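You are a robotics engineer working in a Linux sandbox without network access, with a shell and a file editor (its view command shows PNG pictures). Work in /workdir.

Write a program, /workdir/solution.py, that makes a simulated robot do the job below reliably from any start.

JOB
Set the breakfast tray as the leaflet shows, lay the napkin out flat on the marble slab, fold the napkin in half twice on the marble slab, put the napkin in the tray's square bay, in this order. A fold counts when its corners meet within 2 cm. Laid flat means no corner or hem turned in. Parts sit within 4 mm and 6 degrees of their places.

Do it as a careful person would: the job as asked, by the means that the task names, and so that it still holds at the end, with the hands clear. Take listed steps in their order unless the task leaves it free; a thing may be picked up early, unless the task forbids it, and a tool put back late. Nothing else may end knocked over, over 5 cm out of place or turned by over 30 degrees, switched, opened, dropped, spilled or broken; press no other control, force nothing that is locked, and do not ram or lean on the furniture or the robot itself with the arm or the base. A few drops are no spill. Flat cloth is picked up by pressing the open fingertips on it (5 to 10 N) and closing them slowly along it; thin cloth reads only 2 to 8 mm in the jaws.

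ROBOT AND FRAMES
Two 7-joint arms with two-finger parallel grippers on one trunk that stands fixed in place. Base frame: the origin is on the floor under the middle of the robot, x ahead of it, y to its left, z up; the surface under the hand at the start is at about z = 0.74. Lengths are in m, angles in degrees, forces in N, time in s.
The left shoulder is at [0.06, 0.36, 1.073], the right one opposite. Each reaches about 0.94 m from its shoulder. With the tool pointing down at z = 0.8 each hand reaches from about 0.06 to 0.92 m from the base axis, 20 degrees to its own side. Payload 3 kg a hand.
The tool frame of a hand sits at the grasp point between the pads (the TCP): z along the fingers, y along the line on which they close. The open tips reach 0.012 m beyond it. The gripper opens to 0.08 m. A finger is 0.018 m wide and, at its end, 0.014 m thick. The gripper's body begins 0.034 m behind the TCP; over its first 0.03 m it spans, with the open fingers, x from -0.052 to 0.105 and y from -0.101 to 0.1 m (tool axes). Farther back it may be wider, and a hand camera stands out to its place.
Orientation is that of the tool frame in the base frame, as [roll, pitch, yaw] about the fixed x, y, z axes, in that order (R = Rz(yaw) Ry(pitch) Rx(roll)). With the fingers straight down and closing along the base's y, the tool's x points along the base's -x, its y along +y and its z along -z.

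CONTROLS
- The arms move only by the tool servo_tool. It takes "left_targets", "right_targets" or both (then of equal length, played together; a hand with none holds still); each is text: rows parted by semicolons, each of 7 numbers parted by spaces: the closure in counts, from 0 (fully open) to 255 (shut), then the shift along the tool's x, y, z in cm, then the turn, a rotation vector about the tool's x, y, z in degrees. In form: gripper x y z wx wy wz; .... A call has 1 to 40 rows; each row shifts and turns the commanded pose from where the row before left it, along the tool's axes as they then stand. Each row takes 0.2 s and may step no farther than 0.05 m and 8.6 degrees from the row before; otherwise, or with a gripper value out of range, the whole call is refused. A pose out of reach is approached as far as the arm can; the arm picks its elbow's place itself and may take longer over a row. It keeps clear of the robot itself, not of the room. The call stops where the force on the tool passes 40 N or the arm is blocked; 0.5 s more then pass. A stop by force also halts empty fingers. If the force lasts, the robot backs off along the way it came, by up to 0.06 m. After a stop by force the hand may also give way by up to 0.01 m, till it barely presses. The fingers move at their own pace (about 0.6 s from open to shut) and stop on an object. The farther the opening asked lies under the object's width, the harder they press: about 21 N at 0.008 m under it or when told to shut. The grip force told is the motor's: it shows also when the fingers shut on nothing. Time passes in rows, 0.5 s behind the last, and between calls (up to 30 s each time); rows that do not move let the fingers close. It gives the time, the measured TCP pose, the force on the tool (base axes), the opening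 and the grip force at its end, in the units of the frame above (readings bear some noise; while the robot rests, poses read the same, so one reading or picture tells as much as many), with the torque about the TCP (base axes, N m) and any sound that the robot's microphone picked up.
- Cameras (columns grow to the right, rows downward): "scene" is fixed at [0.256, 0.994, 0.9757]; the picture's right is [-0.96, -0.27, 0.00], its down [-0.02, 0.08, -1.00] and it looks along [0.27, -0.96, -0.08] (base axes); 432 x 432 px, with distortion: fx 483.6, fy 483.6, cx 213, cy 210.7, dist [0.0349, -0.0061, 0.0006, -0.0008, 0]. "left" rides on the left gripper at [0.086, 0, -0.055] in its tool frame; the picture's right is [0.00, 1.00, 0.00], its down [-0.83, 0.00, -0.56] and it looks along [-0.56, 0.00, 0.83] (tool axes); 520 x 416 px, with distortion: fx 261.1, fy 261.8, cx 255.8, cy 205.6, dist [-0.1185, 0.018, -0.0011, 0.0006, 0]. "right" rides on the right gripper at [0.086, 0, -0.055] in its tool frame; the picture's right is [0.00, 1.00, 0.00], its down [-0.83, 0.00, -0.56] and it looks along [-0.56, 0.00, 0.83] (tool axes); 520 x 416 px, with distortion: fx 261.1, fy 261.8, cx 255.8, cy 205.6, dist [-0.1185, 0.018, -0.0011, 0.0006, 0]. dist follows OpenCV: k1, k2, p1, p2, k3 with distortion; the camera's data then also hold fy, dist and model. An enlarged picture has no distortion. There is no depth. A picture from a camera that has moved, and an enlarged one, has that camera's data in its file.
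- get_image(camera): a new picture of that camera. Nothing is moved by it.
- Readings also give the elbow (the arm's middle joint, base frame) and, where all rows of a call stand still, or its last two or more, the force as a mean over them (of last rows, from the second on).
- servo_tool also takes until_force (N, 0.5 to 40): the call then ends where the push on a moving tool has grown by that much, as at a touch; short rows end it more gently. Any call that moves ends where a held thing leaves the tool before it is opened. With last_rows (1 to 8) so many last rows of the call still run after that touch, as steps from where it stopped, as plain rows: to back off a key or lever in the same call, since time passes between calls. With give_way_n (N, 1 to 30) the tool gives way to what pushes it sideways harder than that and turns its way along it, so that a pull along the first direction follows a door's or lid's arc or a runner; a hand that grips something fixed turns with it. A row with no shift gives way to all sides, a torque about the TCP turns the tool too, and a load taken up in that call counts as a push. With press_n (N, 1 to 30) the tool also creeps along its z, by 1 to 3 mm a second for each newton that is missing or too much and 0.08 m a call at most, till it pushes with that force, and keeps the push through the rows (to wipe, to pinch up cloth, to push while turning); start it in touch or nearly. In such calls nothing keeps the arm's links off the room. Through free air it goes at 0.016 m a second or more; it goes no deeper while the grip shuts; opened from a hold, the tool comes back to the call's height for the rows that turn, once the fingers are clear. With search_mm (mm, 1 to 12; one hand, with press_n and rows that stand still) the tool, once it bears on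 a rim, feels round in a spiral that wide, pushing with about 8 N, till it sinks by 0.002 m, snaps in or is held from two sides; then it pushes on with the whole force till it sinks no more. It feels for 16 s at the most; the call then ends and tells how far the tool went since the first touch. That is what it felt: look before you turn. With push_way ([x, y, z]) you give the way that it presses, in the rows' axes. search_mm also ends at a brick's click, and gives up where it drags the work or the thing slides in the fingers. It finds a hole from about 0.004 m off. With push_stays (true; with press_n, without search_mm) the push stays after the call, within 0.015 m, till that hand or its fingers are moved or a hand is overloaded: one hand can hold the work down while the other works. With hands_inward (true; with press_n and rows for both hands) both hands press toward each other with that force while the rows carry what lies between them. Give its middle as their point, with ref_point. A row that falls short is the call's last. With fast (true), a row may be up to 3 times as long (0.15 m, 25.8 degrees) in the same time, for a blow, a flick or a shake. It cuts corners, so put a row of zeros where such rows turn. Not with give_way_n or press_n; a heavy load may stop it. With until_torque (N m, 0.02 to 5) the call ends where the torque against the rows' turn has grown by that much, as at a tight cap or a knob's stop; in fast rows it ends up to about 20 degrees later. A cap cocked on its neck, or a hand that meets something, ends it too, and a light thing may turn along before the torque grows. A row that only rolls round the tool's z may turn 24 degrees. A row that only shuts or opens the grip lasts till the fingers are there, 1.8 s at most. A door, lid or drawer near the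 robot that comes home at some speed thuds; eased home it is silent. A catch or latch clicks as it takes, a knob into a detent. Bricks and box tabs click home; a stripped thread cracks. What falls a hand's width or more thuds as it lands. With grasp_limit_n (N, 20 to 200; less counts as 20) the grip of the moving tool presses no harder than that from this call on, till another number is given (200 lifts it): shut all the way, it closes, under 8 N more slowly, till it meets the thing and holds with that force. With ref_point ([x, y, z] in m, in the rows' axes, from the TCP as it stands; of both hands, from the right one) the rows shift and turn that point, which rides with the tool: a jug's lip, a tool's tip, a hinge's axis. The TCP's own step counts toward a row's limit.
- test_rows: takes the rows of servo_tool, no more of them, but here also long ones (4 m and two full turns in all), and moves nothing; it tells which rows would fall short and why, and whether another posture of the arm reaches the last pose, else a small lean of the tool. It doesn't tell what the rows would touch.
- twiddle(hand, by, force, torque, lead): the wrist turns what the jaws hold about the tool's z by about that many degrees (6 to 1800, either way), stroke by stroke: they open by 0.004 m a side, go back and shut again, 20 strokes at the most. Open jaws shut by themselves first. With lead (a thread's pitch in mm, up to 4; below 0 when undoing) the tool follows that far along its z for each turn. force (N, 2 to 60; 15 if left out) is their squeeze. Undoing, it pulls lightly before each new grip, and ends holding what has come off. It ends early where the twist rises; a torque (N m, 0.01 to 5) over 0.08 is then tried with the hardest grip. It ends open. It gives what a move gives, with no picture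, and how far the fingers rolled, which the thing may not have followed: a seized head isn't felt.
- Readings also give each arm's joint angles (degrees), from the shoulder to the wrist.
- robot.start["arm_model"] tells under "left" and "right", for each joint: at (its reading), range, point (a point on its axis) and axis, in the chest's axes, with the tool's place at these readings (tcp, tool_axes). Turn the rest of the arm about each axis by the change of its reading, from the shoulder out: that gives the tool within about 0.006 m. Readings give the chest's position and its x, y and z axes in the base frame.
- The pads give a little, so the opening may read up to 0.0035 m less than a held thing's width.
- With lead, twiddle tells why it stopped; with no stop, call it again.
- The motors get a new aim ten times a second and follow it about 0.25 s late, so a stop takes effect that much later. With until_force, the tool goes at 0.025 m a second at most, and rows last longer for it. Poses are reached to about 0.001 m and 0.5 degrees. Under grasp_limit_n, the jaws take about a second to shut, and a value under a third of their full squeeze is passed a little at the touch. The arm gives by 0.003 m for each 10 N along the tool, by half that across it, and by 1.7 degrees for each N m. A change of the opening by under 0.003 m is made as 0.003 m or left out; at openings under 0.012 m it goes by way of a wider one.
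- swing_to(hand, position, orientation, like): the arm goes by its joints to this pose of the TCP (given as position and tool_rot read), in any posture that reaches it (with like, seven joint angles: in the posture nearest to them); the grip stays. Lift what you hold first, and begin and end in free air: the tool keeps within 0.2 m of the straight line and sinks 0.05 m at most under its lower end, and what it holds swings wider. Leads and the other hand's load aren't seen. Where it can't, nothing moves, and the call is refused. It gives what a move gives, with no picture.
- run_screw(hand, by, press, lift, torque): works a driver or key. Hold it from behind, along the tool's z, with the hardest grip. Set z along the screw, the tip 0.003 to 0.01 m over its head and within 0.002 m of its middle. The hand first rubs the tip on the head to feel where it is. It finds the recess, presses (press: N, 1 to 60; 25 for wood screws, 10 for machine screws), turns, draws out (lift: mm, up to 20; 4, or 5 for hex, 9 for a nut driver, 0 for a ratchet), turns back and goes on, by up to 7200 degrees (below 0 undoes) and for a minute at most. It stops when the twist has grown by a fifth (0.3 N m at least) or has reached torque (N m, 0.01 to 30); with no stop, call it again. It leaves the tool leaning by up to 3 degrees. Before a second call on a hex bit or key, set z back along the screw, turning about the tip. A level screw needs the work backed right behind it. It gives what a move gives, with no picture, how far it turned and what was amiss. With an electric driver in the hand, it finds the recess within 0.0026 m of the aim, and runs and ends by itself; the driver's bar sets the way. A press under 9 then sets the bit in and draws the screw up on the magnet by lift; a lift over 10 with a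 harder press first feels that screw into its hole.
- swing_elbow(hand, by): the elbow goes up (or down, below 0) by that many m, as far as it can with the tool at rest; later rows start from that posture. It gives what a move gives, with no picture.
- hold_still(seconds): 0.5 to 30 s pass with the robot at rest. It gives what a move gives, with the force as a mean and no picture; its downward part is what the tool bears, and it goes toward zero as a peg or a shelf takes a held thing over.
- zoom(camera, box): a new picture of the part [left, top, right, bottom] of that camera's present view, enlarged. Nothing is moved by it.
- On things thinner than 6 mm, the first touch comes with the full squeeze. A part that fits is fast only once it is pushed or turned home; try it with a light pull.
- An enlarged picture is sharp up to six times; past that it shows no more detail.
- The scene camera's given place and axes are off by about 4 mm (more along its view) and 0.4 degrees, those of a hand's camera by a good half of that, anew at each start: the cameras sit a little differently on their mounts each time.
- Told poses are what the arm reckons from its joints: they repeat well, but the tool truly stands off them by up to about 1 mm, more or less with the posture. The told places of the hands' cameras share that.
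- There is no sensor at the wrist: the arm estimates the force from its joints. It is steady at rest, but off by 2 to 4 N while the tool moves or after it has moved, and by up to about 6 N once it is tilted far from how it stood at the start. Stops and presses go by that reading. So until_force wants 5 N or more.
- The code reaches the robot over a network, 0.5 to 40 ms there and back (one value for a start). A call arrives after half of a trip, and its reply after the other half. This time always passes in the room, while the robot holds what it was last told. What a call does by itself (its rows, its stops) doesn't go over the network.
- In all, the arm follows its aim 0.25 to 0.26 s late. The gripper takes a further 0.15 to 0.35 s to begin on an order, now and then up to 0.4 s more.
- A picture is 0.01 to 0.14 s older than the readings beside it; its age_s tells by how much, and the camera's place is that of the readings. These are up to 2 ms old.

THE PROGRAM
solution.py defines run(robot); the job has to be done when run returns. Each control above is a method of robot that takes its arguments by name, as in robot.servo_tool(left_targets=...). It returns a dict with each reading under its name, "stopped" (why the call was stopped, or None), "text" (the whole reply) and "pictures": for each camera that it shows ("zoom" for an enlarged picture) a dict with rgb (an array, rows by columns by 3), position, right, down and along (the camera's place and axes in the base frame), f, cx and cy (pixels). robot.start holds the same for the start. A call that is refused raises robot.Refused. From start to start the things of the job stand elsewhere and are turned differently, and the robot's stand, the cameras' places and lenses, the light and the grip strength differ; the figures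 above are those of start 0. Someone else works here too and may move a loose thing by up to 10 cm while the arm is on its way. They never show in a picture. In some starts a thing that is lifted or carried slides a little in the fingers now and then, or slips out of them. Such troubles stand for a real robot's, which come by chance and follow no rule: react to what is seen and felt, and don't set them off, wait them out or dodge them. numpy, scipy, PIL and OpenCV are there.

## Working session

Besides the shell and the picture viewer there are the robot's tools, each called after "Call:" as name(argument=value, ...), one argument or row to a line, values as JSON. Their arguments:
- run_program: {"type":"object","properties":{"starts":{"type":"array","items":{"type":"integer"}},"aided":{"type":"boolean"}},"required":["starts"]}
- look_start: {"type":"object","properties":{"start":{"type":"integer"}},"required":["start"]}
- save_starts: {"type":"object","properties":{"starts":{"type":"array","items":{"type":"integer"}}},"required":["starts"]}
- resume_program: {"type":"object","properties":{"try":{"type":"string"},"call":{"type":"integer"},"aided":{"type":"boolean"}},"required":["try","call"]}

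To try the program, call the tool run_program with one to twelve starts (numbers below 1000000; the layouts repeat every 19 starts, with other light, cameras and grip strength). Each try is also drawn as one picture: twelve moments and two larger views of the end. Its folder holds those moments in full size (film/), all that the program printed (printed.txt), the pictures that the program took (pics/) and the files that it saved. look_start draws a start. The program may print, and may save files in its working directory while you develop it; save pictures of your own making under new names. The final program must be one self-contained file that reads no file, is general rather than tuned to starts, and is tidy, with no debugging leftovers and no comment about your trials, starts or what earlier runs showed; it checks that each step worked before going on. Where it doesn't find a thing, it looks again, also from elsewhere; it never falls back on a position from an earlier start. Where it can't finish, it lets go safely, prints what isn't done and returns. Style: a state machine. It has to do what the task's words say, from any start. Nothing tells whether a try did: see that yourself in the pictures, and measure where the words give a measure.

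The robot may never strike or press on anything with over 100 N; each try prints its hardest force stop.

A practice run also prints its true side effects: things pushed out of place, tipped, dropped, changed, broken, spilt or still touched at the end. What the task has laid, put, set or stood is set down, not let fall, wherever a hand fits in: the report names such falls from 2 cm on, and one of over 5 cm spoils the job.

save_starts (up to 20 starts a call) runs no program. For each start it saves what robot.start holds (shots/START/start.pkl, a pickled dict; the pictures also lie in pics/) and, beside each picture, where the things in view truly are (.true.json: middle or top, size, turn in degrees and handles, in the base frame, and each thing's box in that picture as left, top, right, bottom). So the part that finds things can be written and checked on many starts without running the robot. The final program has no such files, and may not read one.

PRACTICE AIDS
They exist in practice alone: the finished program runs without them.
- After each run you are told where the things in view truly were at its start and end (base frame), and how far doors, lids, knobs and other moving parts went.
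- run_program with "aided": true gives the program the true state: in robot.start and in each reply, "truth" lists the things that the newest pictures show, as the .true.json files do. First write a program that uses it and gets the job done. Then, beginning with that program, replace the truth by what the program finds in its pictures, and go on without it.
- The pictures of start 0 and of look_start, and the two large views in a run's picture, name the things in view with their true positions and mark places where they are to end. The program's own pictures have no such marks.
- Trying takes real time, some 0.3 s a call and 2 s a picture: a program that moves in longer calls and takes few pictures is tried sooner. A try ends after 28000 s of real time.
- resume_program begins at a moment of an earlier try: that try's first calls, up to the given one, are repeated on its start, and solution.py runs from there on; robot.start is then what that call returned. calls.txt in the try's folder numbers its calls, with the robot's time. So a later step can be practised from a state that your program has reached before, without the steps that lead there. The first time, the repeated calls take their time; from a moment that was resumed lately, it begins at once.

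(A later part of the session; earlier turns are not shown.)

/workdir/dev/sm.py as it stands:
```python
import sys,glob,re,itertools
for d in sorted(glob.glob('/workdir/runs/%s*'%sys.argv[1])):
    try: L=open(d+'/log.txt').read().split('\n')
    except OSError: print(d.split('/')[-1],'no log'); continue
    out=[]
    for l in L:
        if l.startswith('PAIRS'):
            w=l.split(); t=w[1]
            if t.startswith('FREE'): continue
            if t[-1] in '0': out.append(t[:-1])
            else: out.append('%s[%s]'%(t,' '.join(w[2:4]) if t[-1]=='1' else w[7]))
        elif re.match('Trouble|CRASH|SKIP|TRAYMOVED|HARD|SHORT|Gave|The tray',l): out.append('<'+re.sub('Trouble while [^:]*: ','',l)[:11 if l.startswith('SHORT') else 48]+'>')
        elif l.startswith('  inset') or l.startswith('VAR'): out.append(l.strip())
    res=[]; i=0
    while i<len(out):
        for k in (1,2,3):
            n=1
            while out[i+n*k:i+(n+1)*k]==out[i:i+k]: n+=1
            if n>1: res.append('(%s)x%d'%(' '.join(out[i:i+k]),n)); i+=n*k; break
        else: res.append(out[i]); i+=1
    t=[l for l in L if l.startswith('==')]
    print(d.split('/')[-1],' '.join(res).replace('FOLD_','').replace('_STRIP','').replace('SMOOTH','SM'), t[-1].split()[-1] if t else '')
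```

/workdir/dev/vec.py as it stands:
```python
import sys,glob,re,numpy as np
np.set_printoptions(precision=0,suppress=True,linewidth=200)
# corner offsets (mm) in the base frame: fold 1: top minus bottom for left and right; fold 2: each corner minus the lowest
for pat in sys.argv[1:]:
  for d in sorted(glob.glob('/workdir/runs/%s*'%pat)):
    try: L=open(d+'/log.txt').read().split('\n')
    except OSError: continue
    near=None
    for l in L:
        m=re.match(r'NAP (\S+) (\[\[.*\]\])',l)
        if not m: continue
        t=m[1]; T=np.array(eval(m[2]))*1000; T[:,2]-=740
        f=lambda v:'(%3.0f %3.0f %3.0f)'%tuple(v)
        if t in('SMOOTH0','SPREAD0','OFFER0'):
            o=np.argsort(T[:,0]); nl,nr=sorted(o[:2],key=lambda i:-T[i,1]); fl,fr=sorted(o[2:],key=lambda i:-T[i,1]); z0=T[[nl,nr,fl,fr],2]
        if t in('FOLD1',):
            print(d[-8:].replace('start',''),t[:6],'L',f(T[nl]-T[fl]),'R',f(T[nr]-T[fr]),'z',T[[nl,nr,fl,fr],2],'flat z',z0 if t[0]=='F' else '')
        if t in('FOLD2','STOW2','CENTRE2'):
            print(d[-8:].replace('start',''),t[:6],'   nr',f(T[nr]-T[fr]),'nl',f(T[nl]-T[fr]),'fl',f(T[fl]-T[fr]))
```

Call:
run_program(
  starts=[0,1,2,3,4,5,6,9,10,11,15,18],
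  aided=true,
)

```text
start 0: the program ran to its end; ended at 380 s after 254 calls; force stops 0; side effects: napkin is still touched; picture: runs/049_start0/film.png
truly, at the start (base frame, m): blue coffee beaker middle [0.46, 0.215, 0.773], turned 96.0 degrees; small honey pot middle [0.704, 0.304, 0.766], turned 170.0 degrees; yellow egg cup middle [0.799, 0.211, 0.763], turned -121.0 degrees; boiled egg middle [0.585, 0.213, 0.767], turned -59.0 degrees; salt shaker middle [0.571, 0.343, 0.769], turned -16.0 degrees; pepper shaker middle [0.379, 0.354, 0.769], turned -150.0 degrees; green butter pot middle [0.323, 0.207, 0.754], turned -157.0 degrees; napkin middle [0.409, -0.063, 0.755], its own corners [[0.443, -0.031, 0.741], [0.498, -0.092, 0.759], [0.437, -0.183, 0.741], [0.303, 0.031, 0.743]], 33% lying open; marble slab top [0.495, -0.06, 0.74], turned 90.0 degrees; tray's square bay top [0.421, -0.406, 0.747], turned -90.0 degrees; wooden egg rest middle [0.46, 0.32, 0.749], turned -90.0 degrees; red feeder roof middle [0.525, 0.5, 0.78], turned 0.0 degrees; breakfast leaflet middle [0.738, -0.061, 0.873], turned -94.0 degrees; fat ball middle [0.355, 0.45, 0.781], turned -90.0 degrees; breakfast tray middle [0.488, -0.406, 0.756], turned -90.0 degrees; fat ball middle [0.355, 0.53, 0.781], turned -90.0 degrees
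truly, at the end (base frame, m): blue coffee beaker middle [0.46, 0.215, 0.773], turned 96.0 degrees; small honey pot middle [0.704, 0.304, 0.766], turned 170.0 degrees; yellow egg cup middle [0.799, 0.211, 0.763], turned -121.0 degrees; boiled egg middle [0.592, 0.249, 0.76], turned -12.0 degrees; salt shaker middle [0.571, 0.343, 0.769], turned -16.0 degrees; pepper shaker middle [0.379, 0.354, 0.769], turned -150.0 degrees; green butter pot middle [0.323, 0.207, 0.754], turned -157.0 degrees; napkin middle [0.474, -0.063, 0.766], its own corners [[0.573, 0.027, 0.75], [0.48, -0.204, 0.908], [0.571, -0.206, 0.747], [0.539, 0.11, 0.747]], 47% lying open; tray's square bay top [0.421, -0.406, 0.747], turned -90.0 degrees; breakfast tray middle [0.488, -0.406, 0.756], turned -90.0 degrees; breakfast leaflet middle [0.738, -0.061, 0.873], turned -94.0 degrees; fat ball middle [0.355, 0.53, 0.781], turned -90.0 degrees; fat ball middle [0.355, 0.61, 0.781], turned -90.0 degrees; fat ball middle [0.355, 0.45, 0.781], turned -90.0 degrees; red feeder roof middle [0.525, 0.5, 0.78], turned 0.0 degrees; short roof peg middle [0.395, 0.697, 0.767], turned -90.0 degrees

start 1: the program ran to its end; ended at 408 s after 256 calls; force stops 0; side effects: none; picture: runs/049_start1/film.png
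truly, at the start (base frame, m): blue coffee beaker middle [0.672, 0.2, 0.773], turned -5.0 degrees; small honey pot middle [0.672, 0.307, 0.766], turned 75.0 degrees; yellow egg cup middle [0.588, 0.185, 0.763], turned -89.0 degrees; boiled egg middle [0.45, 0.362, 0.767], turned 161.0 degrees; salt shaker middle [0.512, 0.217, 0.769], turned 134.0 degrees; pepper shaker middle [0.744, 0.307, 0.769], turned 138.0 degrees; green butter pot middle [0.451, 0.226, 0.754], turned -135.0 degrees; napkin middle [0.537, -0.094, 0.753], its own corners [[0.565, -0.07, 0.74], [0.629, -0.139, 0.75], [0.541, -0.24, 0.741], [0.404, -0.033, 0.742]], 35% lying open; marble slab top [0.595, -0.06, 0.74], turned 90.0 degrees; tray's square bay top [0.521, -0.406, 0.747], turned -90.0 degrees; breakfast tray middle [0.588, -0.406, 0.756], turned -90.0 degrees; wooden egg rest middle [0.56, 0.32, 0.749], turned -90.0 degrees; cork stopper middle [0.615, -0.603, 0.765], turned -90.0 degrees; level float middle [0.54, -0.605, 0.785], turned -90.0 degrees; breakfast leaflet middle [0.821, -0.058, 0.873], turned -88.0 degrees; clear sight tube middle [0.685, -0.605, 0.774], turned -90.0 degrees
truly, at the end (base frame, m): blue coffee beaker middle [0.699, 0.243, 0.773], turned -2.0 degrees; small honey pot middle [0.672, 0.307, 0.766], turned 75.0 degrees; yellow egg cup middle [0.588, 0.185, 0.763], turned -89.0 degrees; boiled egg middle [0.45, 0.362, 0.767], turned 161.0 degrees; salt shaker middle [0.512, 0.217, 0.769], turned 134.0 degrees; pepper shaker middle [0.744, 0.307, 0.769], turned 138.0 degrees; green butter pot middle [0.451, 0.226, 0.754], turned -135.0 degrees; napkin middle [0.513, -0.399, 0.752], its own corners [[0.582, -0.32, 0.75], [0.571, -0.312, 0.751], [0.563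, -0.312, 0.75], [0.584, -0.338, 0.749]], 25% lying open; marble slab top [0.595, -0.06, 0.74], turned 90.0 degrees; tray's square bay top [0.521, -0.406, 0.747], turned -90.0 degrees; fat ball middle [0.455, 0.53, 0.781], turned -90.0 degrees; fat ball middle [0.455, 0.61, 0.781], turned -90.0 degrees; fat ball middle [0.455, 0.45, 0.781], turned -90.0 degrees; breakfast tray middle [0.588, -0.406, 0.756], turned -90.0 degrees; red feeder roof middle [0.625, 0.5, 0.78], turned 0.0 degrees; level float middle [0.54, -0.605, 0.785], turned -90.0 degrees

start 2: the program ran to its end; ended at 492 s after 317 calls; force stops 0; side effects: napkin is still touched; picture: runs/049_start2/film.png
truly, at the start (base frame, m): blue coffee beaker middle [0.672, 0.186, 0.773], turned 3.0 degrees; small honey pot middle [0.627, 0.346, 0.766], turned 31.0 degrees; yellow egg cup middle [0.807, 0.224, 0.763], turned 154.0 degrees; boiled egg middle [0.515, 0.178, 0.767], turned 150.0 degrees; salt shaker middle [0.61, 0.202, 0.769], turned -177.0 degrees; pepper shaker middle [0.435, 0.189, 0.769], turned -88.0 degrees; green butter pot middle [0.377, 0.278, 0.754], turned 22.0 degrees; napkin middle [0.513, -0.109, 0.757], its own corners [[0.552, -0.064, 0.741], [0.596, -0.12, 0.759], [0.563, -0.176, 0.749], [0.392, -0.033, 0.741]], 31% lying open; marble slab top [0.545, -0.06, 0.74], turned 90.0 degrees; tray's square bay top [0.471, -0.406, 0.747], turned -90.0 degrees; wooden egg rest middle [0.51, 0.32, 0.749], turned -90.0 degrees; breakfast tray middle [0.538, -0.406, 0.756], turned -90.0 degrees; fat ball middle [0.405, 0.45, 0.781], turned -90.0 degrees; red feeder roof middle [0.575, 0.5, 0.78], turned 0.0 degrees; fat ball middle [0.405, 0.53, 0.781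], turned -90.0 degrees; level float middle [0.49, -0.605, 0.785], turned -90.0 degrees
truly, at the end (base frame, m): blue coffee beaker middle [0.71, 0.196, 0.773], turned -11.0 degrees; small honey pot middle [0.627, 0.346, 0.766], turned 31.0 degrees; yellow egg cup middle [0.807, 0.224, 0.763], turned 154.0 degrees; boiled egg middle [0.515, 0.178, 0.767], turned 150.0 degrees; salt shaker middle [0.61, 0.202, 0.769], turned -177.0 degrees; pepper shaker middle [0.435, 0.189, 0.769], turned -88.0 degrees; green butter pot middle [0.377, 0.278, 0.754], turned 22.0 degrees; napkin middle [0.401, -0.08, 0.791], its own corners [[0.548, 0.065, 0.742], [0.459, -0.239, 0.751], [0.342, -0.132, 0.977], [0.278, -0.043, 0.708]], 53% lying open; marble slab top [0.545, -0.06, 0.74], turned 90.0 degrees; tray's square bay top [0.471, -0.406, 0.747], turned -90.0 degrees; fat ball middle [0.405, 0.61, 0.781], turned -90.0 degrees; red feeder roof middle [0.575, 0.5, 0.78], turned 0.0 degrees; feeder floor middle [0.585, 0.775, 0.776], turned -90.0 degrees; joinery board middle [0.53, 0.775, 0.759], turned -90.0 degrees; wooden egg rest middle [0.51, 0.32, 0.749], turned -90.0 degrees; breakfast tray middle [0.538, -0.406, 0.756], turned -90.0 degrees

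start 3: the program ran to its end; ended at 722 s after 408 calls; force stops 1, the hardest at 40 N; side effects: none; picture: runs/049_start3/film.png
truly, at the start (base frame, m): blue coffee beaker middle [0.788, 0.339, 0.773], turned 45.0 degrees; small honey pot middle [0.689, 0.232, 0.766], turned 94.0 degrees; yellow egg cup middle [0.587, 0.296, 0.763], turned -83.0 degrees; boiled egg middle [0.428, 0.276, 0.767], turned 45.0 degrees; salt shaker middle [0.414, 0.415, 0.769], turned 1.0 degrees; pepper shaker middle [0.497, 0.419, 0.769], turned -18.0 degrees; green butter pot middle [0.529, 0.227, 0.754], turned 25.0 degrees; napkin middle [0.565, 0.051, 0.757], its own corners [[0.599, 0.079, 0.74], [0.652, 0.034, 0.771], [0.554, -0.026, 0.741], [0.473, 0.147, 0.742]], 33% lying open; marble slab top [0.595, -0.01, 0.74], turned 90.0 degrees; tray's square bay top [0.521, -0.356, 0.747], turned -90.0 degrees; breakfast tray middle [0.588, -0.356, 0.756], turned -90.0 degrees; wooden egg rest middle [0.56, 0.37, 0.749], turned -90.0 degrees; fat ball middle [0.455, 0.5, 0.781], turned -90.0 degrees; breakfast leaflet middle [0.854, -0.005, 0.873], turned -91.0 degrees; red feeder roof middle [0.625, 0.55, 0.78], turned 0.0 degrees; fat ball middle [0.455, 0.58, 0.781], turned -90.0 degrees
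truly, at the end (base frame, m): blue coffee beaker middle [0.788, 0.339, 0.773], turned 45.0 degrees; small honey pot middle [0.684, 0.279, 0.766], turned 108.0 degrees; yellow egg cup middle [0.587, 0.296, 0.763], turned -83.0 degrees; boiled egg middle [0.428, 0.276, 0.767], turned 45.0 degrees; salt shaker middle [0.414, 0.415, 0.769], turned 1.0 degrees; pepper shaker middle [0.497, 0.419, 0.769], turned -18.0 degrees; green butter pot middle [0.529, 0.227, 0.754], turned 25.0 degrees; napkin middle [0.518, 0.012, 0.742], its own corners [[0.362, 0.085, 0.736], [0.358, 0.088, 0.743], [0.678, 0.091, 0.749], [0.676, 0.088, 0.747]], 50% lying open; marble slab top [0.595, -0.01, 0.74], turned 90.0 degrees; tray's square bay top [0.521, -0.356, 0.747], turned -90.0 degrees; fat ball middle [0.455, 0.58, 0.781], turned -90.0 degrees; fat ball middle [0.455, 0.5, 0.781], turned -90.0 degrees; fat ball middle [0.455, 0.66, 0.781], turned -90.0 degrees; breakfast leaflet middle [0.854, -0.005, 0.873], turned -91.0 degrees; short roof peg middle [0.45, 0.747, 0.767], turned -90.0 degrees; red feeder roof middle [0.625, 0.55, 0.78], turned 0.0 degrees

start 4: the program ran to its end; ended at 735 s after 429 calls; force stops 1, the hardest at 40 N; side effects: none; picture: runs/049_start4/film.png
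truly, at the start (base frame, m): blue coffee beaker middle [0.742, 0.414, 0.773], turned -73.0 degrees; small honey pot middle [0.644, 0.435, 0.766], turned 94.0 degrees; yellow egg cup middle [0.421, 0.345, 0.763], turned 30.0 degrees; boiled egg middle [0.739, 0.501, 0.767], turned 53.0 degrees; salt shaker middle [0.387, 0.495, 0.769], turned -3.0 degrees; pepper shaker middle [0.602, 0.37, 0.769], turned 33.0 degrees; green butter pot middle [0.365, 0.44, 0.754], turned 70.0 degrees; napkin middle [0.522, 0.062, 0.757], its own corners [[0.542, 0.096, 0.741], [0.621, 0.05, 0.767], [0.554, -0.043, 0.741], [0.385, 0.116, 0.741]], 37% lying open; tray's square bay top [0.471, -0.256, 0.747], turned -90.0 degrees; wooden egg rest middle [0.51, 0.47, 0.749], turned -90.0 degrees; fat ball middle [0.405, 0.6, 0.781], turned -90.0 degrees; breakfast tray middle [0.538, -0.256, 0.756], turned -90.0 degrees
truly, at the end (base frame, m): blue coffee beaker middle [0.742, 0.414, 0.773], turned -73.0 degrees; small honey pot middle [0.644, 0.435, 0.766], turned 94.0 degrees; yellow egg cup middle [0.421, 0.345, 0.763], turned 30.0 degrees; boiled egg middle [0.739, 0.501, 0.767], turned 53.0 degrees; salt shaker middle [0.387, 0.495, 0.769], turned -3.0 degrees; pepper shaker middle [0.602, 0.37, 0.769], turned 33.0 degrees; green butter pot middle [0.365, 0.44, 0.754], turned 70.0 degrees; napkin middle [0.378, 0.11, 0.742], its own corners [[0.448, 0.188, 0.753], [0.452, 0.18, 0.741], [0.452, 0.186, 0.743], [0.456, 0.172, 0.743]], 26% lying open; marble slab top [0.545, 0.09, 0.74], turned 90.0 degrees; tray's square bay top [0.471, -0.256, 0.747], turned -90.0 degrees; fat ball middle [0.405, 0.6, 0.781], turned -90.0 degrees; slotted plant pot middle [0.405, -0.543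, 0.771], turned -90.0 degrees; slotted plant pot middle [0.405, -0.626, 0.771], turned -90.0 degrees; slotted plant pot middle [0.405, -0.46, 0.771], turned -90.0 degrees; fat ball middle [0.405, 0.68, 0.781], turned -90.0 degrees; parsley seedling middle [0.405, -0.703, 0.787], turned -90.0 degrees

start 5: the program ran to its end; ended at 728 s after 440 calls; force stops 0; side effects: none; picture: runs/049_start5/film.png
truly, at the start (base frame, m): blue coffee beaker middle [0.81, 0.248, 0.773], turned 38.0 degrees; small honey pot middle [0.751, 0.333, 0.766], turned -120.0 degrees; yellow egg cup middle [0.634, 0.227, 0.763], turned -93.0 degrees; boiled egg middle [0.71, 0.234, 0.767], turned -140.0 degrees; salt shaker middle [0.544, 0.224, 0.769], turned 178.0 degrees; pepper shaker middle [0.489, 0.233, 0.769], turned -145.0 degrees; napkin middle [0.638, -0.044, 0.756], its own corners [[0.654, -0.016, 0.741], [0.733, -0.039, 0.743], [0.705, -0.144, 0.742], [0.497, 0.008, 0.741]], 34% lying open; marble slab top [0.645, -0.06, 0.74], turned 90.0 degrees; tray's square bay top [0.571, -0.406, 0.747], turned -90.0 degrees; short roof peg middle [0.5, 0.697, 0.767], turned -90.0 degrees; short roof peg middle [0.545, 0.697, 0.767], turned -90.0 degrees; fat ball middle [0.505, 0.61, 0.781], turned -90.0 degrees; fat ball middle [0.505, 0.53, 0.781], turned -90.0 degrees; joinery board middle [0.63, 0.775, 0.759], turned -90.0 degrees; feeder floor middle [0.685, 0.775, 0.776], turned -90.0 degrees; fat ball middle [0.505, 0.45, 0.781], turned -90.0 degrees
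truly, at the end (base frame, m): blue coffee beaker middle [0.81, 0.248, 0.773], turned 38.0 degrees; small honey pot middle [0.751, 0.333, 0.766], turned -120.0 degrees; yellow egg cup middle [0.634, 0.227, 0.763], turned -93.0 degrees; boiled egg middle [0.71, 0.234, 0.767], turned -140.0 degrees; salt shaker middle [0.544, 0.224, 0.769], turned 178.0 degrees; pepper shaker middle [0.489, 0.233, 0.769], turned -145.0 degrees; napkin middle [0.486, -0.037, 0.743], its own corners [[0.564, 0.04, 0.743], [0.552, 0.021, 0.744], [0.562, 0.04, 0.742], [0.56, 0.039, 0.747]], 25% lying open; marble slab top [0.645, -0.06, 0.74], turned 90.0 degrees; tray's square bay top [0.571, -0.406, 0.747], turned -90.0 degrees; wooden egg rest middle [0.61, 0.32, 0.749], turned -90.0 degrees; red feeder roof middle [0.675, 0.5, 0.78], turned 0.0 degrees; breakfast leaflet middle [0.913, -0.038, 0.873], turned -89.0 degrees; breakfast tray middle [0.638, -0.406, 0.756], turned -90.0 degrees; joinery board middle [0.63, 0.775, 0.759], turned -90.0 degrees

start 6: the program ran to its end; ended at 764 s after 402 calls; force stops 0; side effects: none; picture: runs/049_start6/film.png
truly, at the start (base frame, m): blue coffee beaker middle [0.737, 0.303, 0.773], turned 149.0 degrees; small honey pot middle [0.827, 0.339, 0.766], turned 22.0 degrees; yellow egg cup middle [0.624, 0.276, 0.763], turned 163.0 degrees; boiled egg middle [0.533, 0.246, 0.767], turned 13.0 degrees; salt shaker middle [0.69, 0.406, 0.769], turned -18.0 degrees; pepper shaker middle [0.488, 0.316, 0.769], turned 83.0 degrees; green butter pot middle [0.478, 0.37, 0.754], turned 176.0 degrees; napkin middle [0.621, -0.012, 0.755], its own corners [[0.653, 0.0, 0.741], [0.675, -0.08, 0.741], [0.563, -0.175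, 0.741], [0.544, 0.111, 0.741]], 40% lying open; marble slab top [0.645, -0.01, 0.74], turned 90.0 degrees; tray's square bay top [0.571, -0.356, 0.747], turned -90.0 degrees; fat ball middle [0.505, 0.66, 0.781], turned -90.0 degrees; fat ball middle [0.505, 0.58, 0.781], turned -90.0 degrees; breakfast tray middle [0.638, -0.356, 0.756], turned -90.0 degrees; short roof peg middle [0.5, 0.747, 0.767], turned -90.0 degrees; short roof peg middle [0.545, 0.747, 0.767], turned -90.0 degrees; fat ball middle [0.505, 0.5, 0.781], turned -90.0 degrees
truly, at the end (base frame, m): blue coffee beaker middle [0.737, 0.303, 0.773], turned 148.0 degrees; small honey pot middle [0.827, 0.339, 0.766], turned 22.0 degrees; yellow egg cup middle [0.624, 0.276, 0.763], turned 163.0 degrees; boiled egg middle [0.533, 0.246, 0.767], turned 13.0 degrees; salt shaker middle [0.69, 0.406, 0.769], turned -18.0 degrees; pepper shaker middle [0.488, 0.316, 0.769], turned 83.0 degrees; green butter pot middle [0.478, 0.37, 0.754], turned 176.0 degrees; napkin middle [0.628, 0.039, 0.743], its own corners [[0.782, 0.111, 0.741], [0.464, 0.114, 0.741], [0.476, -0.115, 0.741], [0.786, -0.086, 0.75]], 79% lying open; marble slab top [0.645, -0.01, 0.74], turned 90.0 degrees; tray's square bay top [0.571, -0.356, 0.747], turned -90.0 degrees; breakfast leaflet middle [0.933, 0.051, 0.873], turned -90.0 degrees; breakfast tray middle [0.638, -0.356, 0.756], turned -90.0 degrees; wooden egg rest middle [0.61, 0.37, 0.749], turned -90.0 degrees; red feeder roof middle [0.675, 0.55, 0.78], turned 0.0 degrees; clear sight tube middle [0.735, -0.555, 0.774], turned -90.0 degrees; fat ball middle [0.505, 0.5, 0.781], turned -90.0 degrees

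start 9: the program ran to its end; ended at 279 s after 187 calls; force stops 0; side effects: napkin is still touched; picture: runs/049_start9/film.png
truly, at the start (base frame, m): blue coffee beaker middle [0.734, 0.238, 0.773], turned 49.0 degrees; small honey pot middle [0.582, 0.312, 0.766], turned -177.0 degrees; yellow egg cup middle [0.604, 0.179, 0.763], turned 91.0 degrees; boiled egg middle [0.411, 0.304, 0.767], turned 22.0 degrees; salt shaker middle [0.406, 0.202, 0.769], turned -168.0 degrees; pepper shaker middle [0.337, 0.308, 0.769], turned 6.0 degrees; green butter pot middle [0.339, 0.187, 0.754], turned -107.0 degrees; napkin middle [0.444, -0.107, 0.754], its own corners [[0.47, -0.067, 0.741], [0.533, -0.132, 0.742], [0.438, -0.238, 0.741], [0.295, -0.041, 0.741]], 40% lying open; marble slab top [0.495, -0.06, 0.74], turned 90.0 degrees; tray's square bay top [0.421, -0.406, 0.747], turned -90.0 degrees; breakfast tray middle [0.488, -0.406, 0.756], turned -90.0 degrees; breakfast leaflet middle [0.764, -0.063, 0.873], turned -86.0 degrees; wooden egg rest middle [0.46, 0.32, 0.749], turned -90.0 degrees; red feeder roof middle [0.525, 0.5, 0.78], turned 0.0 degrees
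truly, at the end (base frame, m): blue coffee beaker middle [0.734, 0.238, 0.773], turned 49.0 degrees; small honey pot middle [0.582, 0.312, 0.766], turned -177.0 degrees; yellow egg cup middle [0.604, 0.186, 0.763], turned 91.0 degrees; boiled egg middle [0.411, 0.304, 0.767], turned 22.0 degrees; salt shaker middle [0.406, 0.202, 0.769], turned -168.0 degrees; pepper shaker middle [0.337, 0.308, 0.769], turned 6.0 degrees; green butter pot middle [0.339, 0.187, 0.754], turned -107.0 degrees; napkin middle [0.474, -0.063, 0.769], its own corners [[0.573, 0.019, 0.741], [0.48, -0.208, 0.913], [0.57, -0.194, 0.758], [0.541, 0.115, 0.749]], 46% lying open; marble slab top [0.495, -0.06, 0.74], turned 90.0 degrees; tray's square bay top [0.421, -0.406, 0.747], turned -90.0 degrees; breakfast tray middle [0.488, -0.406, 0.756], turned -90.0 degrees; fat ball middle [0.355, 0.53, 0.781], turned -90.0 degrees; fat ball middle [0.355, 0.61, 0.781], turned -90.0 degrees; fat ball middle [0.355, 0.45, 0.781], turned -90.0 degrees; red feeder roof middle [0.525, 0.5, 0.78], turned 0.0 degrees; breakfast leaflet middle [0.764, -0.063, 0.873], turned -86.0 degrees

start 10: the program ran to its end; ended at 750 s after 466 calls; force stops 0; side effects: none; picture: runs/049_start10/film.png
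truly, at the start (base frame, m): blue coffee beaker middle [0.683, 0.288, 0.773], turned -123.0 degrees; small honey pot middle [0.837, 0.403, 0.766], turned -150.0 degrees; yellow egg cup middle [0.565, 0.287, 0.763], turned -112.0 degrees; boiled egg middle [0.578, 0.421, 0.772], turned -108.0 degrees; salt shaker middle [0.663, 0.413, 0.769], turned 47.0 degrees; pepper shaker middle [0.763, 0.352, 0.769], turned 172.0 degrees; green butter pot middle [0.411, 0.303, 0.754], turned -161.0 degrees; napkin middle [0.606, 0.014, 0.755], its own corners [[0.626, 0.041, 0.741], [0.688, -0.016, 0.741], [0.604, -0.111, 0.741], [0.472, 0.086, 0.741]], 37% lying open; marble slab top [0.595, 0.04, 0.74], turned 90.0 degrees; tray's square bay top [0.521, -0.306, 0.747], turned -90.0 degrees; breakfast tray middle [0.588, -0.306, 0.756], turned -90.0 degrees; wooden egg rest middle [0.578, 0.421, 0.749], turned -108.0 degrees; fat ball middle [0.455, 0.55, 0.781], turned -90.0 degrees; red feeder roof middle [0.625, 0.6, 0.78], turned 0.0 degrees; cork stopper middle [0.615, -0.503, 0.765], turned -90.0 degrees; clear sight tube middle [0.685, -0.505, 0.774], turned -90.0 degrees
truly, at the end (base frame, m): blue coffee beaker middle [0.752, 0.329, 0.773], turned -131.0 degrees; small honey pot middle [0.837, 0.403, 0.766], turned -150.0 degrees; yellow egg cup middle [0.565, 0.287, 0.763], turned -112.0 degrees; boiled egg middle [0.578, 0.421, 0.772], turned -108.0 degrees; salt shaker middle [0.663, 0.413, 0.769], turned 47.0 degrees; pepper shaker middle [0.767, 0.366, 0.769], turned 164.0 degrees; green butter pot middle [0.411, 0.303, 0.754], turned -161.0 degrees; napkin middle [0.504, -0.184, 0.755], its own corners [[0.59, -0.12, 0.744], [0.576, -0.119, 0.744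], [0.578, -0.113, 0.744], [0.565, -0.115, 0.742]], 24% lying open; marble slab top [0.595, 0.04, 0.74], turned 90.0 degrees; tray's square bay top [0.521, -0.306, 0.747], turned -90.0 degrees; breakfast tray middle [0.588, -0.306, 0.756], turned -90.0 degrees

start 11: the program ran to its end; ended at 720 s after 479 calls; force stops 0; side effects: none; picture: runs/049_start11/film.png
truly, at the start (base frame, m): blue coffee beaker middle [0.659, 0.195, 0.773], turned -113.0 degrees; small honey pot middle [0.793, 0.238, 0.766], turned 173.0 degrees; yellow egg cup middle [0.545, 0.133, 0.763], turned 20.0 degrees; boiled egg middle [0.455, 0.139, 0.767], turned -95.0 degrees; salt shaker middle [0.344, 0.288, 0.769], turned -51.0 degrees; pepper shaker middle [0.437, 0.24, 0.769], turned -164.0 degrees; green butter pot middle [0.372, 0.205, 0.754], turned -31.0 degrees; napkin middle [0.489, -0.18, 0.757], its own corners [[0.507, -0.141, 0.741], [0.588, -0.185, 0.768], [0.512, -0.279, 0.741], [0.342, -0.117, 0.741]], 36% lying open; marble slab top [0.545, -0.11, 0.74], turned 90.0 degrees; tray's square bay top [0.471, -0.456, 0.747], turned -90.0 degrees; breakfast tray middle [0.538, -0.456, 0.756], turned -90.0 degrees; wooden egg rest middle [0.51, 0.27, 0.749], turned -90.0 degrees; breakfast leaflet middle [0.834, -0.031, 0.873], turned -91.0 degrees; red feeder roof middle [0.575, 0.45, 0.78], turned 0.0 degrees; level float middle [0.49, -0.655, 0.785], turned -90.0 degrees; slotted plant pot middle [0.405, -0.66, 0.771], turned -90.0 degrees
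truly, at the end (base frame, m): blue coffee beaker middle [0.648, 0.254, 0.765], turned -164.0 degrees; small honey pot middle [0.793, 0.238, 0.766], turned 173.0 degrees; yellow egg cup middle [0.545, 0.135, 0.763], turned 17.0 degrees; boiled egg middle [0.441, 0.18, 0.761], turned 171.0 degrees; salt shaker middle [0.344, 0.288, 0.769], turned -51.0 degrees; pepper shaker middle [0.437, 0.24, 0.769], turned -164.0 degrees; green butter pot middle [0.372, 0.205, 0.754], turned -31.0 degrees; napkin middle [0.466, -0.091, 0.741], its own corners [[0.303, 0.067, 0.738], [0.312, -0.255, 0.738], [0.624, -0.242, 0.752], [0.618, 0.061, 0.756]], 98% lying open; marble slab top [0.545, -0.11, 0.74], turned 90.0 degrees; fat ball middle [0.405, 0.56, 0.781], turned -90.0 degrees; short roof peg middle [0.4, 0.647, 0.767], turned -90.0 degrees; short roof peg middle [0.445, 0.647, 0.767], turned -90.0 degrees; breakfast leaflet middle [0.834, -0.031, 0.873], turned -91.0 degrees; breakfast tray middle [0.538, -0.456, 0.756], turned -90.0 degrees; joinery board middle [0.53, 0.725, 0.759], turned -90.0 degrees; feeder floor middle [0.585, 0.725, 0.776], turned -90.0 degrees

start 15: the program ran to its end; ended at 663 s after 407 calls; force stops 0; side effects: none; picture: runs/049_start15/film.png
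truly, at the start (base frame, m): blue coffee beaker middle [0.661, 0.289, 0.773], turned -142.0 degrees; small honey pot middle [0.759, 0.391, 0.766], turned 10.0 degrees; yellow egg cup middle [0.574, 0.337, 0.763], turned -82.0 degrees; boiled egg middle [0.626, 0.428, 0.767], turned 114.0 degrees; salt shaker middle [0.39, 0.299, 0.769], turned 5.0 degrees; pepper shaker middle [0.396, 0.397, 0.769], turned -24.0 degrees; green butter pot middle [0.471, 0.315, 0.754], turned -175.0 degrees; napkin middle [0.533, 0.043, 0.756], its own corners [[0.548, 0.079, 0.741], [0.623, 0.043, 0.746], [0.57, -0.077, 0.741], [0.401, 0.103, 0.742]], 35% lying open; marble slab top [0.545, 0.04, 0.74], turned 90.0 degrees; tray's square bay top [0.471, -0.306, 0.747], turned -90.0 degrees; wooden egg rest middle [0.51, 0.42, 0.749], turned -90.0 degrees; breakfast leaflet middle [0.821, 0.035, 0.873], turned -88.0 degrees; breakfast tray middle [0.538, -0.306, 0.756], turned -90.0 degrees; red feeder roof middle [0.575, 0.6, 0.78], turned 0.0 degrees; fat ball middle [0.405, 0.55, 0.781], turned -90.0 degrees
truly, at the end (base frame, m): blue coffee beaker middle [0.687, 0.331, 0.773], turned -141.0 degrees; small honey pot middle [0.759, 0.391, 0.766], turned 10.0 degrees; yellow egg cup middle [0.574, 0.337, 0.763], turned -82.0 degrees; boiled egg middle [0.626, 0.428, 0.767], turned 114.0 degrees; salt shaker middle [0.39, 0.299, 0.769], turned 5.0 degrees; pepper shaker middle [0.396, 0.397, 0.769], turned -24.0 degrees; green butter pot middle [0.471, 0.315, 0.754], turned -175.0 degrees; napkin middle [0.462, -0.313, 0.758], its own corners [[0.511, -0.226, 0.748], [0.5, -0.249, 0.753], [0.499, -0.281, 0.749], [0.508, -0.314, 0.755]], 24% lying open; marble slab top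 [0.545, 0.04, 0.74], turned 90.0 degrees; tray's square bay top [0.471, -0.306, 0.747], turned -90.0 degrees; fat ball middle [0.405, 0.55, 0.781], turned -90.0 degrees; fat ball middle [0.405, 0.63, 0.781], turned -90.0 degrees; slotted plant pot middle [0.405, -0.593, 0.771], turned -90.0 degrees; slotted plant pot middle [0.405, -0.51, 0.771], turned -90.0 degrees; level float middle [0.49, -0.505, 0.785], turned -90.0 degrees; slotted plant pot middle [0.405, -0.676, 0.771], turned -90.0 degrees

start 18: the program ran to its end; ended at 737 s after 399 calls; force stops 0; side effects: none; picture: runs/049_start18/film.png
truly, at the start (base frame, m): blue coffee beaker middle [0.81, 0.336, 0.773], turned -60.0 degrees; small honey pot middle [0.698, 0.419, 0.766], turned 13.0 degrees; yellow egg cup middle [0.609, 0.336, 0.763], turned -156.0 degrees; boiled egg middle [0.48, 0.309, 0.767], turned -82.0 degrees; salt shaker middle [0.486, 0.374, 0.769], turned -62.0 degrees; pepper shaker middle [0.541, 0.292, 0.769], turned -85.0 degrees; green butter pot middle [0.466, 0.456, 0.754], turned -93.0 degrees; napkin middle [0.575, 0.027, 0.756], its own corners [[0.606, 0.074, 0.741], [0.681, 0.019, 0.746], [0.603, -0.067, 0.741], [0.444, 0.108, 0.742]], 35% lying open; marble slab top [0.595, 0.04, 0.74], turned 90.0 degrees; tray's square bay top [0.521, -0.306, 0.747], turned -90.0 degrees; wooden egg rest middle [0.56, 0.42, 0.749], turned -90.0 degrees; breakfast tray middle [0.588, -0.306, 0.756], turned -90.0 degrees; fat ball middle [0.455, 0.55, 0.781], turned -90.0 degrees; breakfast leaflet middle [0.83, 0.056, 0.873], turned -94.0 degrees
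truly, at the end (base frame, m): blue coffee beaker middle [0.81, 0.336, 0.773], turned -60.0 degrees; small honey pot middle [0.698, 0.419, 0.766], turned 13.0 degrees; yellow egg cup middle [0.609, 0.336, 0.763], turned -156.0 degrees; boiled egg middle [0.48, 0.309, 0.767], turned -82.0 degrees; salt shaker middle [0.486, 0.374, 0.769], turned -62.0 degrees; pepper shaker middle [0.541, 0.292, 0.769], turned -85.0 degrees; green butter pot middle [0.466, 0.456, 0.754], turned -93.0 degrees; napkin middle [0.59, 0.094, 0.744], its own corners [[0.395, -0.019, 0.741], [0.508, 0.239, 0.756], [0.667, 0.177, 0.767], [0.711, -0.064, 0.746]], 74% lying open; marble slab top [0.595, 0.04, 0.74], turned 90.0 degrees; tray's square bay top [0.521, -0.306, 0.747], turned -90.0 degrees; breakfast leaflet middle [0.83, 0.056, 0.873], turned -93.0 degrees; breakfast tray middle [0.588, -0.306, 0.756], turned -90.0 degrees; wooden egg rest middle [0.56, 0.42, 0.749], turned -90.0 degrees; red feeder roof middle [0.625, 0.6, 0.78], turned 0.0 degrees; clear sight tube middle [0.685, -0.505, 0.774], turned -90.0 degrees; fat ball middle [0.455, 0.55, 0.781], turned -90.0 degrees
```

```bash
cd /workdir; python3 dev/sm.py 049; python3 dev/vec.py 049; grep -h "aside" runs/049*/log.txt | tr '\n' ' '
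```

```text
049_start0 SPREAD SM OFFER (<the fingers did not get to the table's edge.> <SHORT right>)x3 <SHORT left > (<the napkin was not carried (fell short).> <SHORT right>)x14 <SHORT right> <Gave up letting go of the napkin. Not done: seat> 372.9
049_start1 <SHORT left > SPREAD SM (OFFER)x2 FOLD1[9/9 12/11] (OFFER1[5/4 12/11])x2 FOLD2[18/18] OFFER2[18/18] stow[22/7] stow[21/7] stow[24/19] STOW2[24/20] CENTRE2[33/33] <The tray is set, and the napkin lies folded in i> 408.1
049_start10 (<SHORT left > <the napkin was not carried (fell short).> <SHORT left >)x2 <SHORT left > SPREAD SM (OFFER)x14 FOLD1[5/3 8/8] (OFFER1[6/4 9/9])x3 FOLD2[16/16] (OFFER2[16/16])x2 (stow[23/11])x2 stow[25/25] STOW2[26/25] <Gave up: time> 715.8
049_start11 (SPREAD)x3 SM (OFFER)x30 <Gave up: time> 710.9
049_start15 <SHORT left > (SPREAD)x2 SM OFFER FOLD1[43/41 47/47] OFFER1[45/43 47/47] FOLD2[159/159] OFFER2[158/158] OFFER2[160/160] stow[112/112] stow[110/106] stow[87/87] STOW2[88/88] (<no hand can get at the napkin.>)x10 <Gave up laying the napkin flat. Not done: seat t> 642.2
049_start18 (SPREAD)x3 SM (OFFER)x2 <the napkin's end was not caught.> (OFFER)x3 <the napkin's end was not caught.> <the napkin was not carried (stopped in row 14 (l> SPREAD <SHORT right> (SPREAD)x3 <Gave up: time> 680.0
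049_start2 <SHORT left > <the left hand was stopped on its way (fell short> <SHORT left > (SPREAD)x2 SM (OFFER)x6 (<the napkin's end was not caught.>)x2 (<SHORT right> <the napkin was not carried (fell short).>)x14 (<SHORT right>)x2 <Gave up letting go of the napkin. Not done: seat> 485.1
049_start3 SPREAD SM (OFFER)x2 FOLD1[11/10 13/13] OFFER1[10/9 13/13] FOLD2[19/19] (OFFER2[18/18])x2 (stow[23/14])x2 <SHORT left > <the napkin was not carried (fell short).> SPREAD <HARD 470.6 {'press_n': 7} stopped in row 3 (left> (SPREAD)x3 SM OFFER FOLD1[4/4 8/5] OFFER1[4/4 9/5] <Gave up: time> 707.3
049_start4 SPREAD SM (OFFER)x2 SPREAD SM OFFER <HARD 340.7 {'press_n': 7} stopped in row 6 (left> SPREAD SM (OFFER)x2 FOLD1[17/16 22/20] OFFER1[17/16 24/21] FOLD2[20/17] OFFER2[20/18] (<SHORT left > <the fingers did not get to the table's edge.>)x4 <Gave up: time> 712.5
049_start5 (SPREAD)x5 SM (OFFER)x8 FOLD1[6/3 18/17] (OFFER1[4/1 18/18])x2 OFFER1[4/1 19/18] OFFER1[4/1 18/17] OFFER1[4/1 18/18] FOLD2[22/22] (OFFER2[22/22])x2 <Gave up: time> 718.8
049_start6 SPREAD SM (OFFER)x7 <the napkin's end was not caught.> <SHORT left > (SPREAD)x2 SM OFFER <the napkin's end was not caught.> (SPREAD)x3 <Gave up: time> 708.4
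049_start9 SPREAD SM OFFER <SHORT left > (<the napkin was not carried (fell short).> <SHORT right>)x17 <SHORT right> <Gave up letting go of the napkin. Not done: seat> 272.3
9_1 FOLD1 L (  7   9   5) R ( -4  -8   3) z [12. 10.  7.  7.] flat z [-2. -3.  8.  9.]
9_1 FOLD2    nr (  5  -1   1) nl ( 17  -6   1) fl (  2 -15   2)
9_1 STOW2    nr (  8   2   4) nl ( 15  -1   7) fl ( 13 -15  14)
9_1 CENTRE    nr (  8   0   1) nl ( 19  -8   0) fl ( 21 -26  -1)
_10 FOLD1 L ( -5   6   1) R ( -3   0  -4) z [ 9. 10.  8. 14.] flat z [ 9. -2. 13. 22.]
_10 FOLD2    nr ( -7  -3  -4) nl (  9  -6  -6) fl ( -4   1   0)
_10 STOW2    nr ( -2  -6   0) nl ( 12  -7   0) fl (-13  -2  -2)
_15 FOLD1 L (-40 -10  12) R (-47   0   4) z [15. 12.  3.  8.] flat z [4. 5. 2. 8.]
_15 FOLD2    nr (  2 -49  -4) nl (-78 -128  -2) fl ( -6  14  -3)
_15 STOW2    nr ( -1 -32  -4) nl (  8 -65   2) fl ( 11  23  -5)
9_3 FOLD1 L ( 11   6   1) R ( -4  -9   5) z [13.  6. 12.  1.] flat z [ 0. -3. 12. 14.]
9_3 FOLD2    nr (  7  -2   2) nl ( 13  -7   4) fl (  1 -19   3)
9_3 FOLD1 L (  4   3   6) R (  3  -2   2) z [ 7. 10.  1.  8.] flat z [-6.  1.  1. 13.]
9_4 FOLD1 L (-18  -9  10) R (-16   2   6) z [14. 17.  4. 11.] flat z [-12. -13.   7.  14.]
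9_4 FOLD2    nr ( -1   7   3) nl (  3  -7   3) fl ( -6   8  13)
9_5 FOLD1 L (  2  -2   5) R (-15   9  -2) z [ 7.  9.  2. 11.] flat z [-4. -5.  6. 12.]
9_5 FOLD2    nr (-10 -19   2) nl (  2   0   1) fl ( -2   0   5)
  aside 0.065   aside 0.125   aside 0.005   aside 0.005 
```

```bash
cd /workdir && for s in 11 10 5; do echo "#### $s"; grep -A400 "== SMOOTH" runs/049_start$s/log.txt | grep "sheet\|  end\|slide\|NAP OFFER" | head -24 | cut -c1-170 | sed 's/array//g;s/np.float64//'; done
```

```text
#### 11
  sheet (([-0.0108,  0.0208,  4.9697]), ([0.3244, 0.3275]), (0.96))
  slide None [ 0.4615 -0.0888  0.7539 -2.2    -0.0115 -0.2998]
NAP OFFER0 [[0.311, 0.068, 0.741], [0.314, -0.253, 0.739], [0.625, -0.244, 0.751], [0.622, 0.055, 0.756]] 0.96 0.756
  sheet (([-0.069 ,  0.0183,  0.    ]), ([0.306 , 0.3255]), (0.961))
  end left [-0.239  0.181] [-0.2355  0.1769] (0, 0) 0.92
  end right [-0.239  -0.1445] [-0.2322 -0.1393] (0, 1) 0.92
  end left [-0.239  0.181] [-0.2355  0.1769] (0, 0) 0.92
  end right [-0.239  -0.1445] [-0.2322 -0.1393] (0, 1) 0.92
  slide None [ 0.4696 -0.0892  0.754  -0.3    -0.      0.    ]
NAP OFFER0 [[0.308, 0.068, 0.74], [0.313, -0.253, 0.739], [0.622, -0.24, 0.752], [0.615, 0.057, 0.756]] 0.95 0.756
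  sheet (([-0.072 ,  0.0205,  0.    ]), ([0.3 , 0.33]), (0.948))
  end left [-0.245   0.1855] [-0.2385  0.1932] (1, 0) 0.91
  end right [-0.245  -0.1445] [-0.2482 -0.1396] (1, 1) 0.92
  end left [-0.245   0.1855] [-0.2385  0.1932] (1, 0) 0.91
  end right [-0.245  -0.1445] [-0.2482 -0.1396] (1, 1) 0.92
  slide None [ 0.4764 -0.0896  0.7542  0.8     0.0014 -0.1   ]
NAP OFFER0 [[0.308, 0.068, 0.74], [0.312, -0.254, 0.738], [0.623, -0.241, 0.752], [0.615, 0.059, 0.756]] 0.95 0.756
  sheet (([-0.072 ,  0.0205,  0.    ]), ([0.3  , 0.327]), (0.958))
  end left [-0.245  0.184] [-0.2379  0.178 ] (0, 0) 0.92
  end right [-0.245 -0.143] [-0.2487 -0.1407] (1, 1) 0.93
  end left [-0.245  0.184] [-0.2379  0.178 ] (0, 0) 0.92
  end right [-0.245 -0.143] [-0.2487 -0.1407] (1, 1) 0.93
  slide None [ 0.4759 -0.0893  0.7538  1.     -0.     -0.    ]
NAP OFFER0 [[0.308, 0.068, 0.74], [0.312, -0.254, 0.738], [0.623, -0.242, 0.752], [0.615, 0.059, 0.756]] 0.95 0.756
#### 10
  sheet (([ 0.0058,  0.0065, -6.7098]), ([0.3199, 0.3168]), (0.947))
  slide None [ 0.5065  0.0609  0.7533  3.4    -0.     -0.    ]
NAP OFFER0 [[0.369, 0.227, 0.749], [0.361, -0.095, 0.738], [0.657, -0.074, 0.761], [0.679, 0.199, 0.753]] 0.92 0.764
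  sheet (([-0.0743,  0.021 , -2.6026]), ([0.3102, 0.3214]), (0.922))
  end left [-0.2347  0.1892] [-0.2301  0.189 ] (0, 0) 0.91
  end right [-0.2493 -0.1319] [-0.251  -0.1321] (1, 1) 0.92
  end left [-0.2347  0.1892] [-0.2301  0.189 ] (0, 0) 0.91
  end right [-0.2493 -0.1319] [-0.251  -0.1321] (1, 1) 0.92
  slide None [ 0.5195  0.0606  0.7529  1.8    -0.0031  0.1   ]
NAP OFFER0 [[0.368, 0.226, 0.749], [0.361, -0.095, 0.738], [0.657, -0.074, 0.761], [0.676, 0.201, 0.753]] 0.92 0.764
  sheet (([-0.0721,  0.024 , -1.3169]), ([0.3073, 0.322 ]), (0.923))
  end left [-0.2377  0.1889] [-0.2309  0.1878] (0, 0) 0.9
  end right [-0.2451 -0.1331] [-0.2512 -0.1317] (1, 1) 0.94
  end left [-0.2377  0.1889] [-0.2309  0.1878] (0, 0) 0.9
  end right [-0.2451 -0.1331] [-0.2512 -0.1317] (1, 1) 0.94
  slide None [ 0.522   0.0599  0.7532  1.7     0.003  -0.1   ]
NAP OFFER0 [[0.366, 0.219, 0.749], [0.36, -0.096, 0.737], [0.661, -0.082, 0.762], [0.671, 0.203, 0.753]] 0.91 0.762
  sheet (([-0.0737,  0.0195, -1.3639]), ([0.3042, 0.3158]), (0.947))
  end left [-0.2408  0.1814] [-0.2336  0.1801] (0, 0) 0.89
  end right [-0.2483 -0.1343] [-0.2526 -0.1318] (1, 1) 0.93
  end left [-0.2408  0.1814] [-0.2336  0.1801] (0, 0) 0.89
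  end right [-0.2483 -0.1343] [-0.2526 -0.1318] (1, 1) 0.93
  slide None [ 0.5223  0.0605  0.753   1.8999 -0.0966 -0.1033]
NAP OFFER0 [[0.365, 0.219, 0.749], [0.36, -0.096, 0.737], [0.66, -0.081, 0.762], [0.671, 0.203, 0.753]] 0.91 0.762
#### 5
  sheet (([-0.0117,  0.0011,  1.8882]), ([0.3234, 0.3278]), (0.957))
  slide None [ 0.5595 -0.0393  0.7531 -1.2    -0.0084 -0.3999]
NAP OFFER0 [[0.401, 0.116, 0.737], [0.428, -0.198, 0.741], [0.73, -0.189, 0.753], [0.722, 0.119, 0.745]] 0.98 0.753
  sheet (([-0.0705,  0.0219,  1.7357]), ([0.3125, 0.3257]), (0.946))
  end left [-0.2421  0.1796] [-0.2448  0.1773] (0, 0) 0.92
  end right [-0.2322 -0.1459] [-0.2267 -0.1441] (0, 1) 0.95
  end left [-0.2421  0.1796] [-0.2448  0.1773] (0, 0) 0.92
  end right [-0.2322 -0.1459] [-0.2267 -0.1441] (0, 1) 0.95
  slide None [ 0.5678 -0.0406  0.7531 -1.9     0.0033  0.0999]
NAP OFFER0 [[0.401, 0.116, 0.736], [0.424, -0.197, 0.741], [0.728, -0.189, 0.752], [0.719, 0.119, 0.746]] 0.97 0.752
  sheet (([-0.0718,  0.0218,  1.7098]), ([0.3098, 0.3254]), (0.948))
  end left [-0.2447  0.1794] [-0.2449  0.1786] (0, 0) 0.92
  end right [-0.235  -0.1458] [-0.231  -0.1433] (0, 1) 0.95
  end left [-0.2447  0.1794] [-0.2449  0.1786] (0, 0) 0.92
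  end right [-0.235  -0.1458] [-0.231  -0.1433] (0, 1) 0.95
  slide None [ 0.5687 -0.04    0.7531 -0.9999  0.0982 -0.1017]
NAP OFFER0 [[0.401, 0.116, 0.736], [0.424, -0.197, 0.741], [0.728, -0.189, 0.752], [0.718, 0.119, 0.745]] 0.97 0.752
  sheet (([-0.0695,  0.0203,  0.8303]), ([0.3094, 0.3257]), (0.946))
  end left [-0.2402  0.1807] [-0.245   0.1784] (0, 0) 0.91
  end right [-0.2355 -0.145 ] [-0.2313 -0.1437] (0, 1) 0.95
  end left [-0.2402  0.1807] [-0.245   0.1784] (0, 0) 0.91
  end right [-0.2355 -0.145 ] [-0.2313 -0.1437] (0, 1) 0.95
  slide None [ 0.5708 -0.0401  0.7532 -1.2     0.     -0.    ]
NAP OFFER0 [[0.399, 0.116, 0.733], [0.417, -0.198, 0.736], [0.722, -0.193, 0.752], [0.718, 0.118, 0.746]] 0.97 0.752
```

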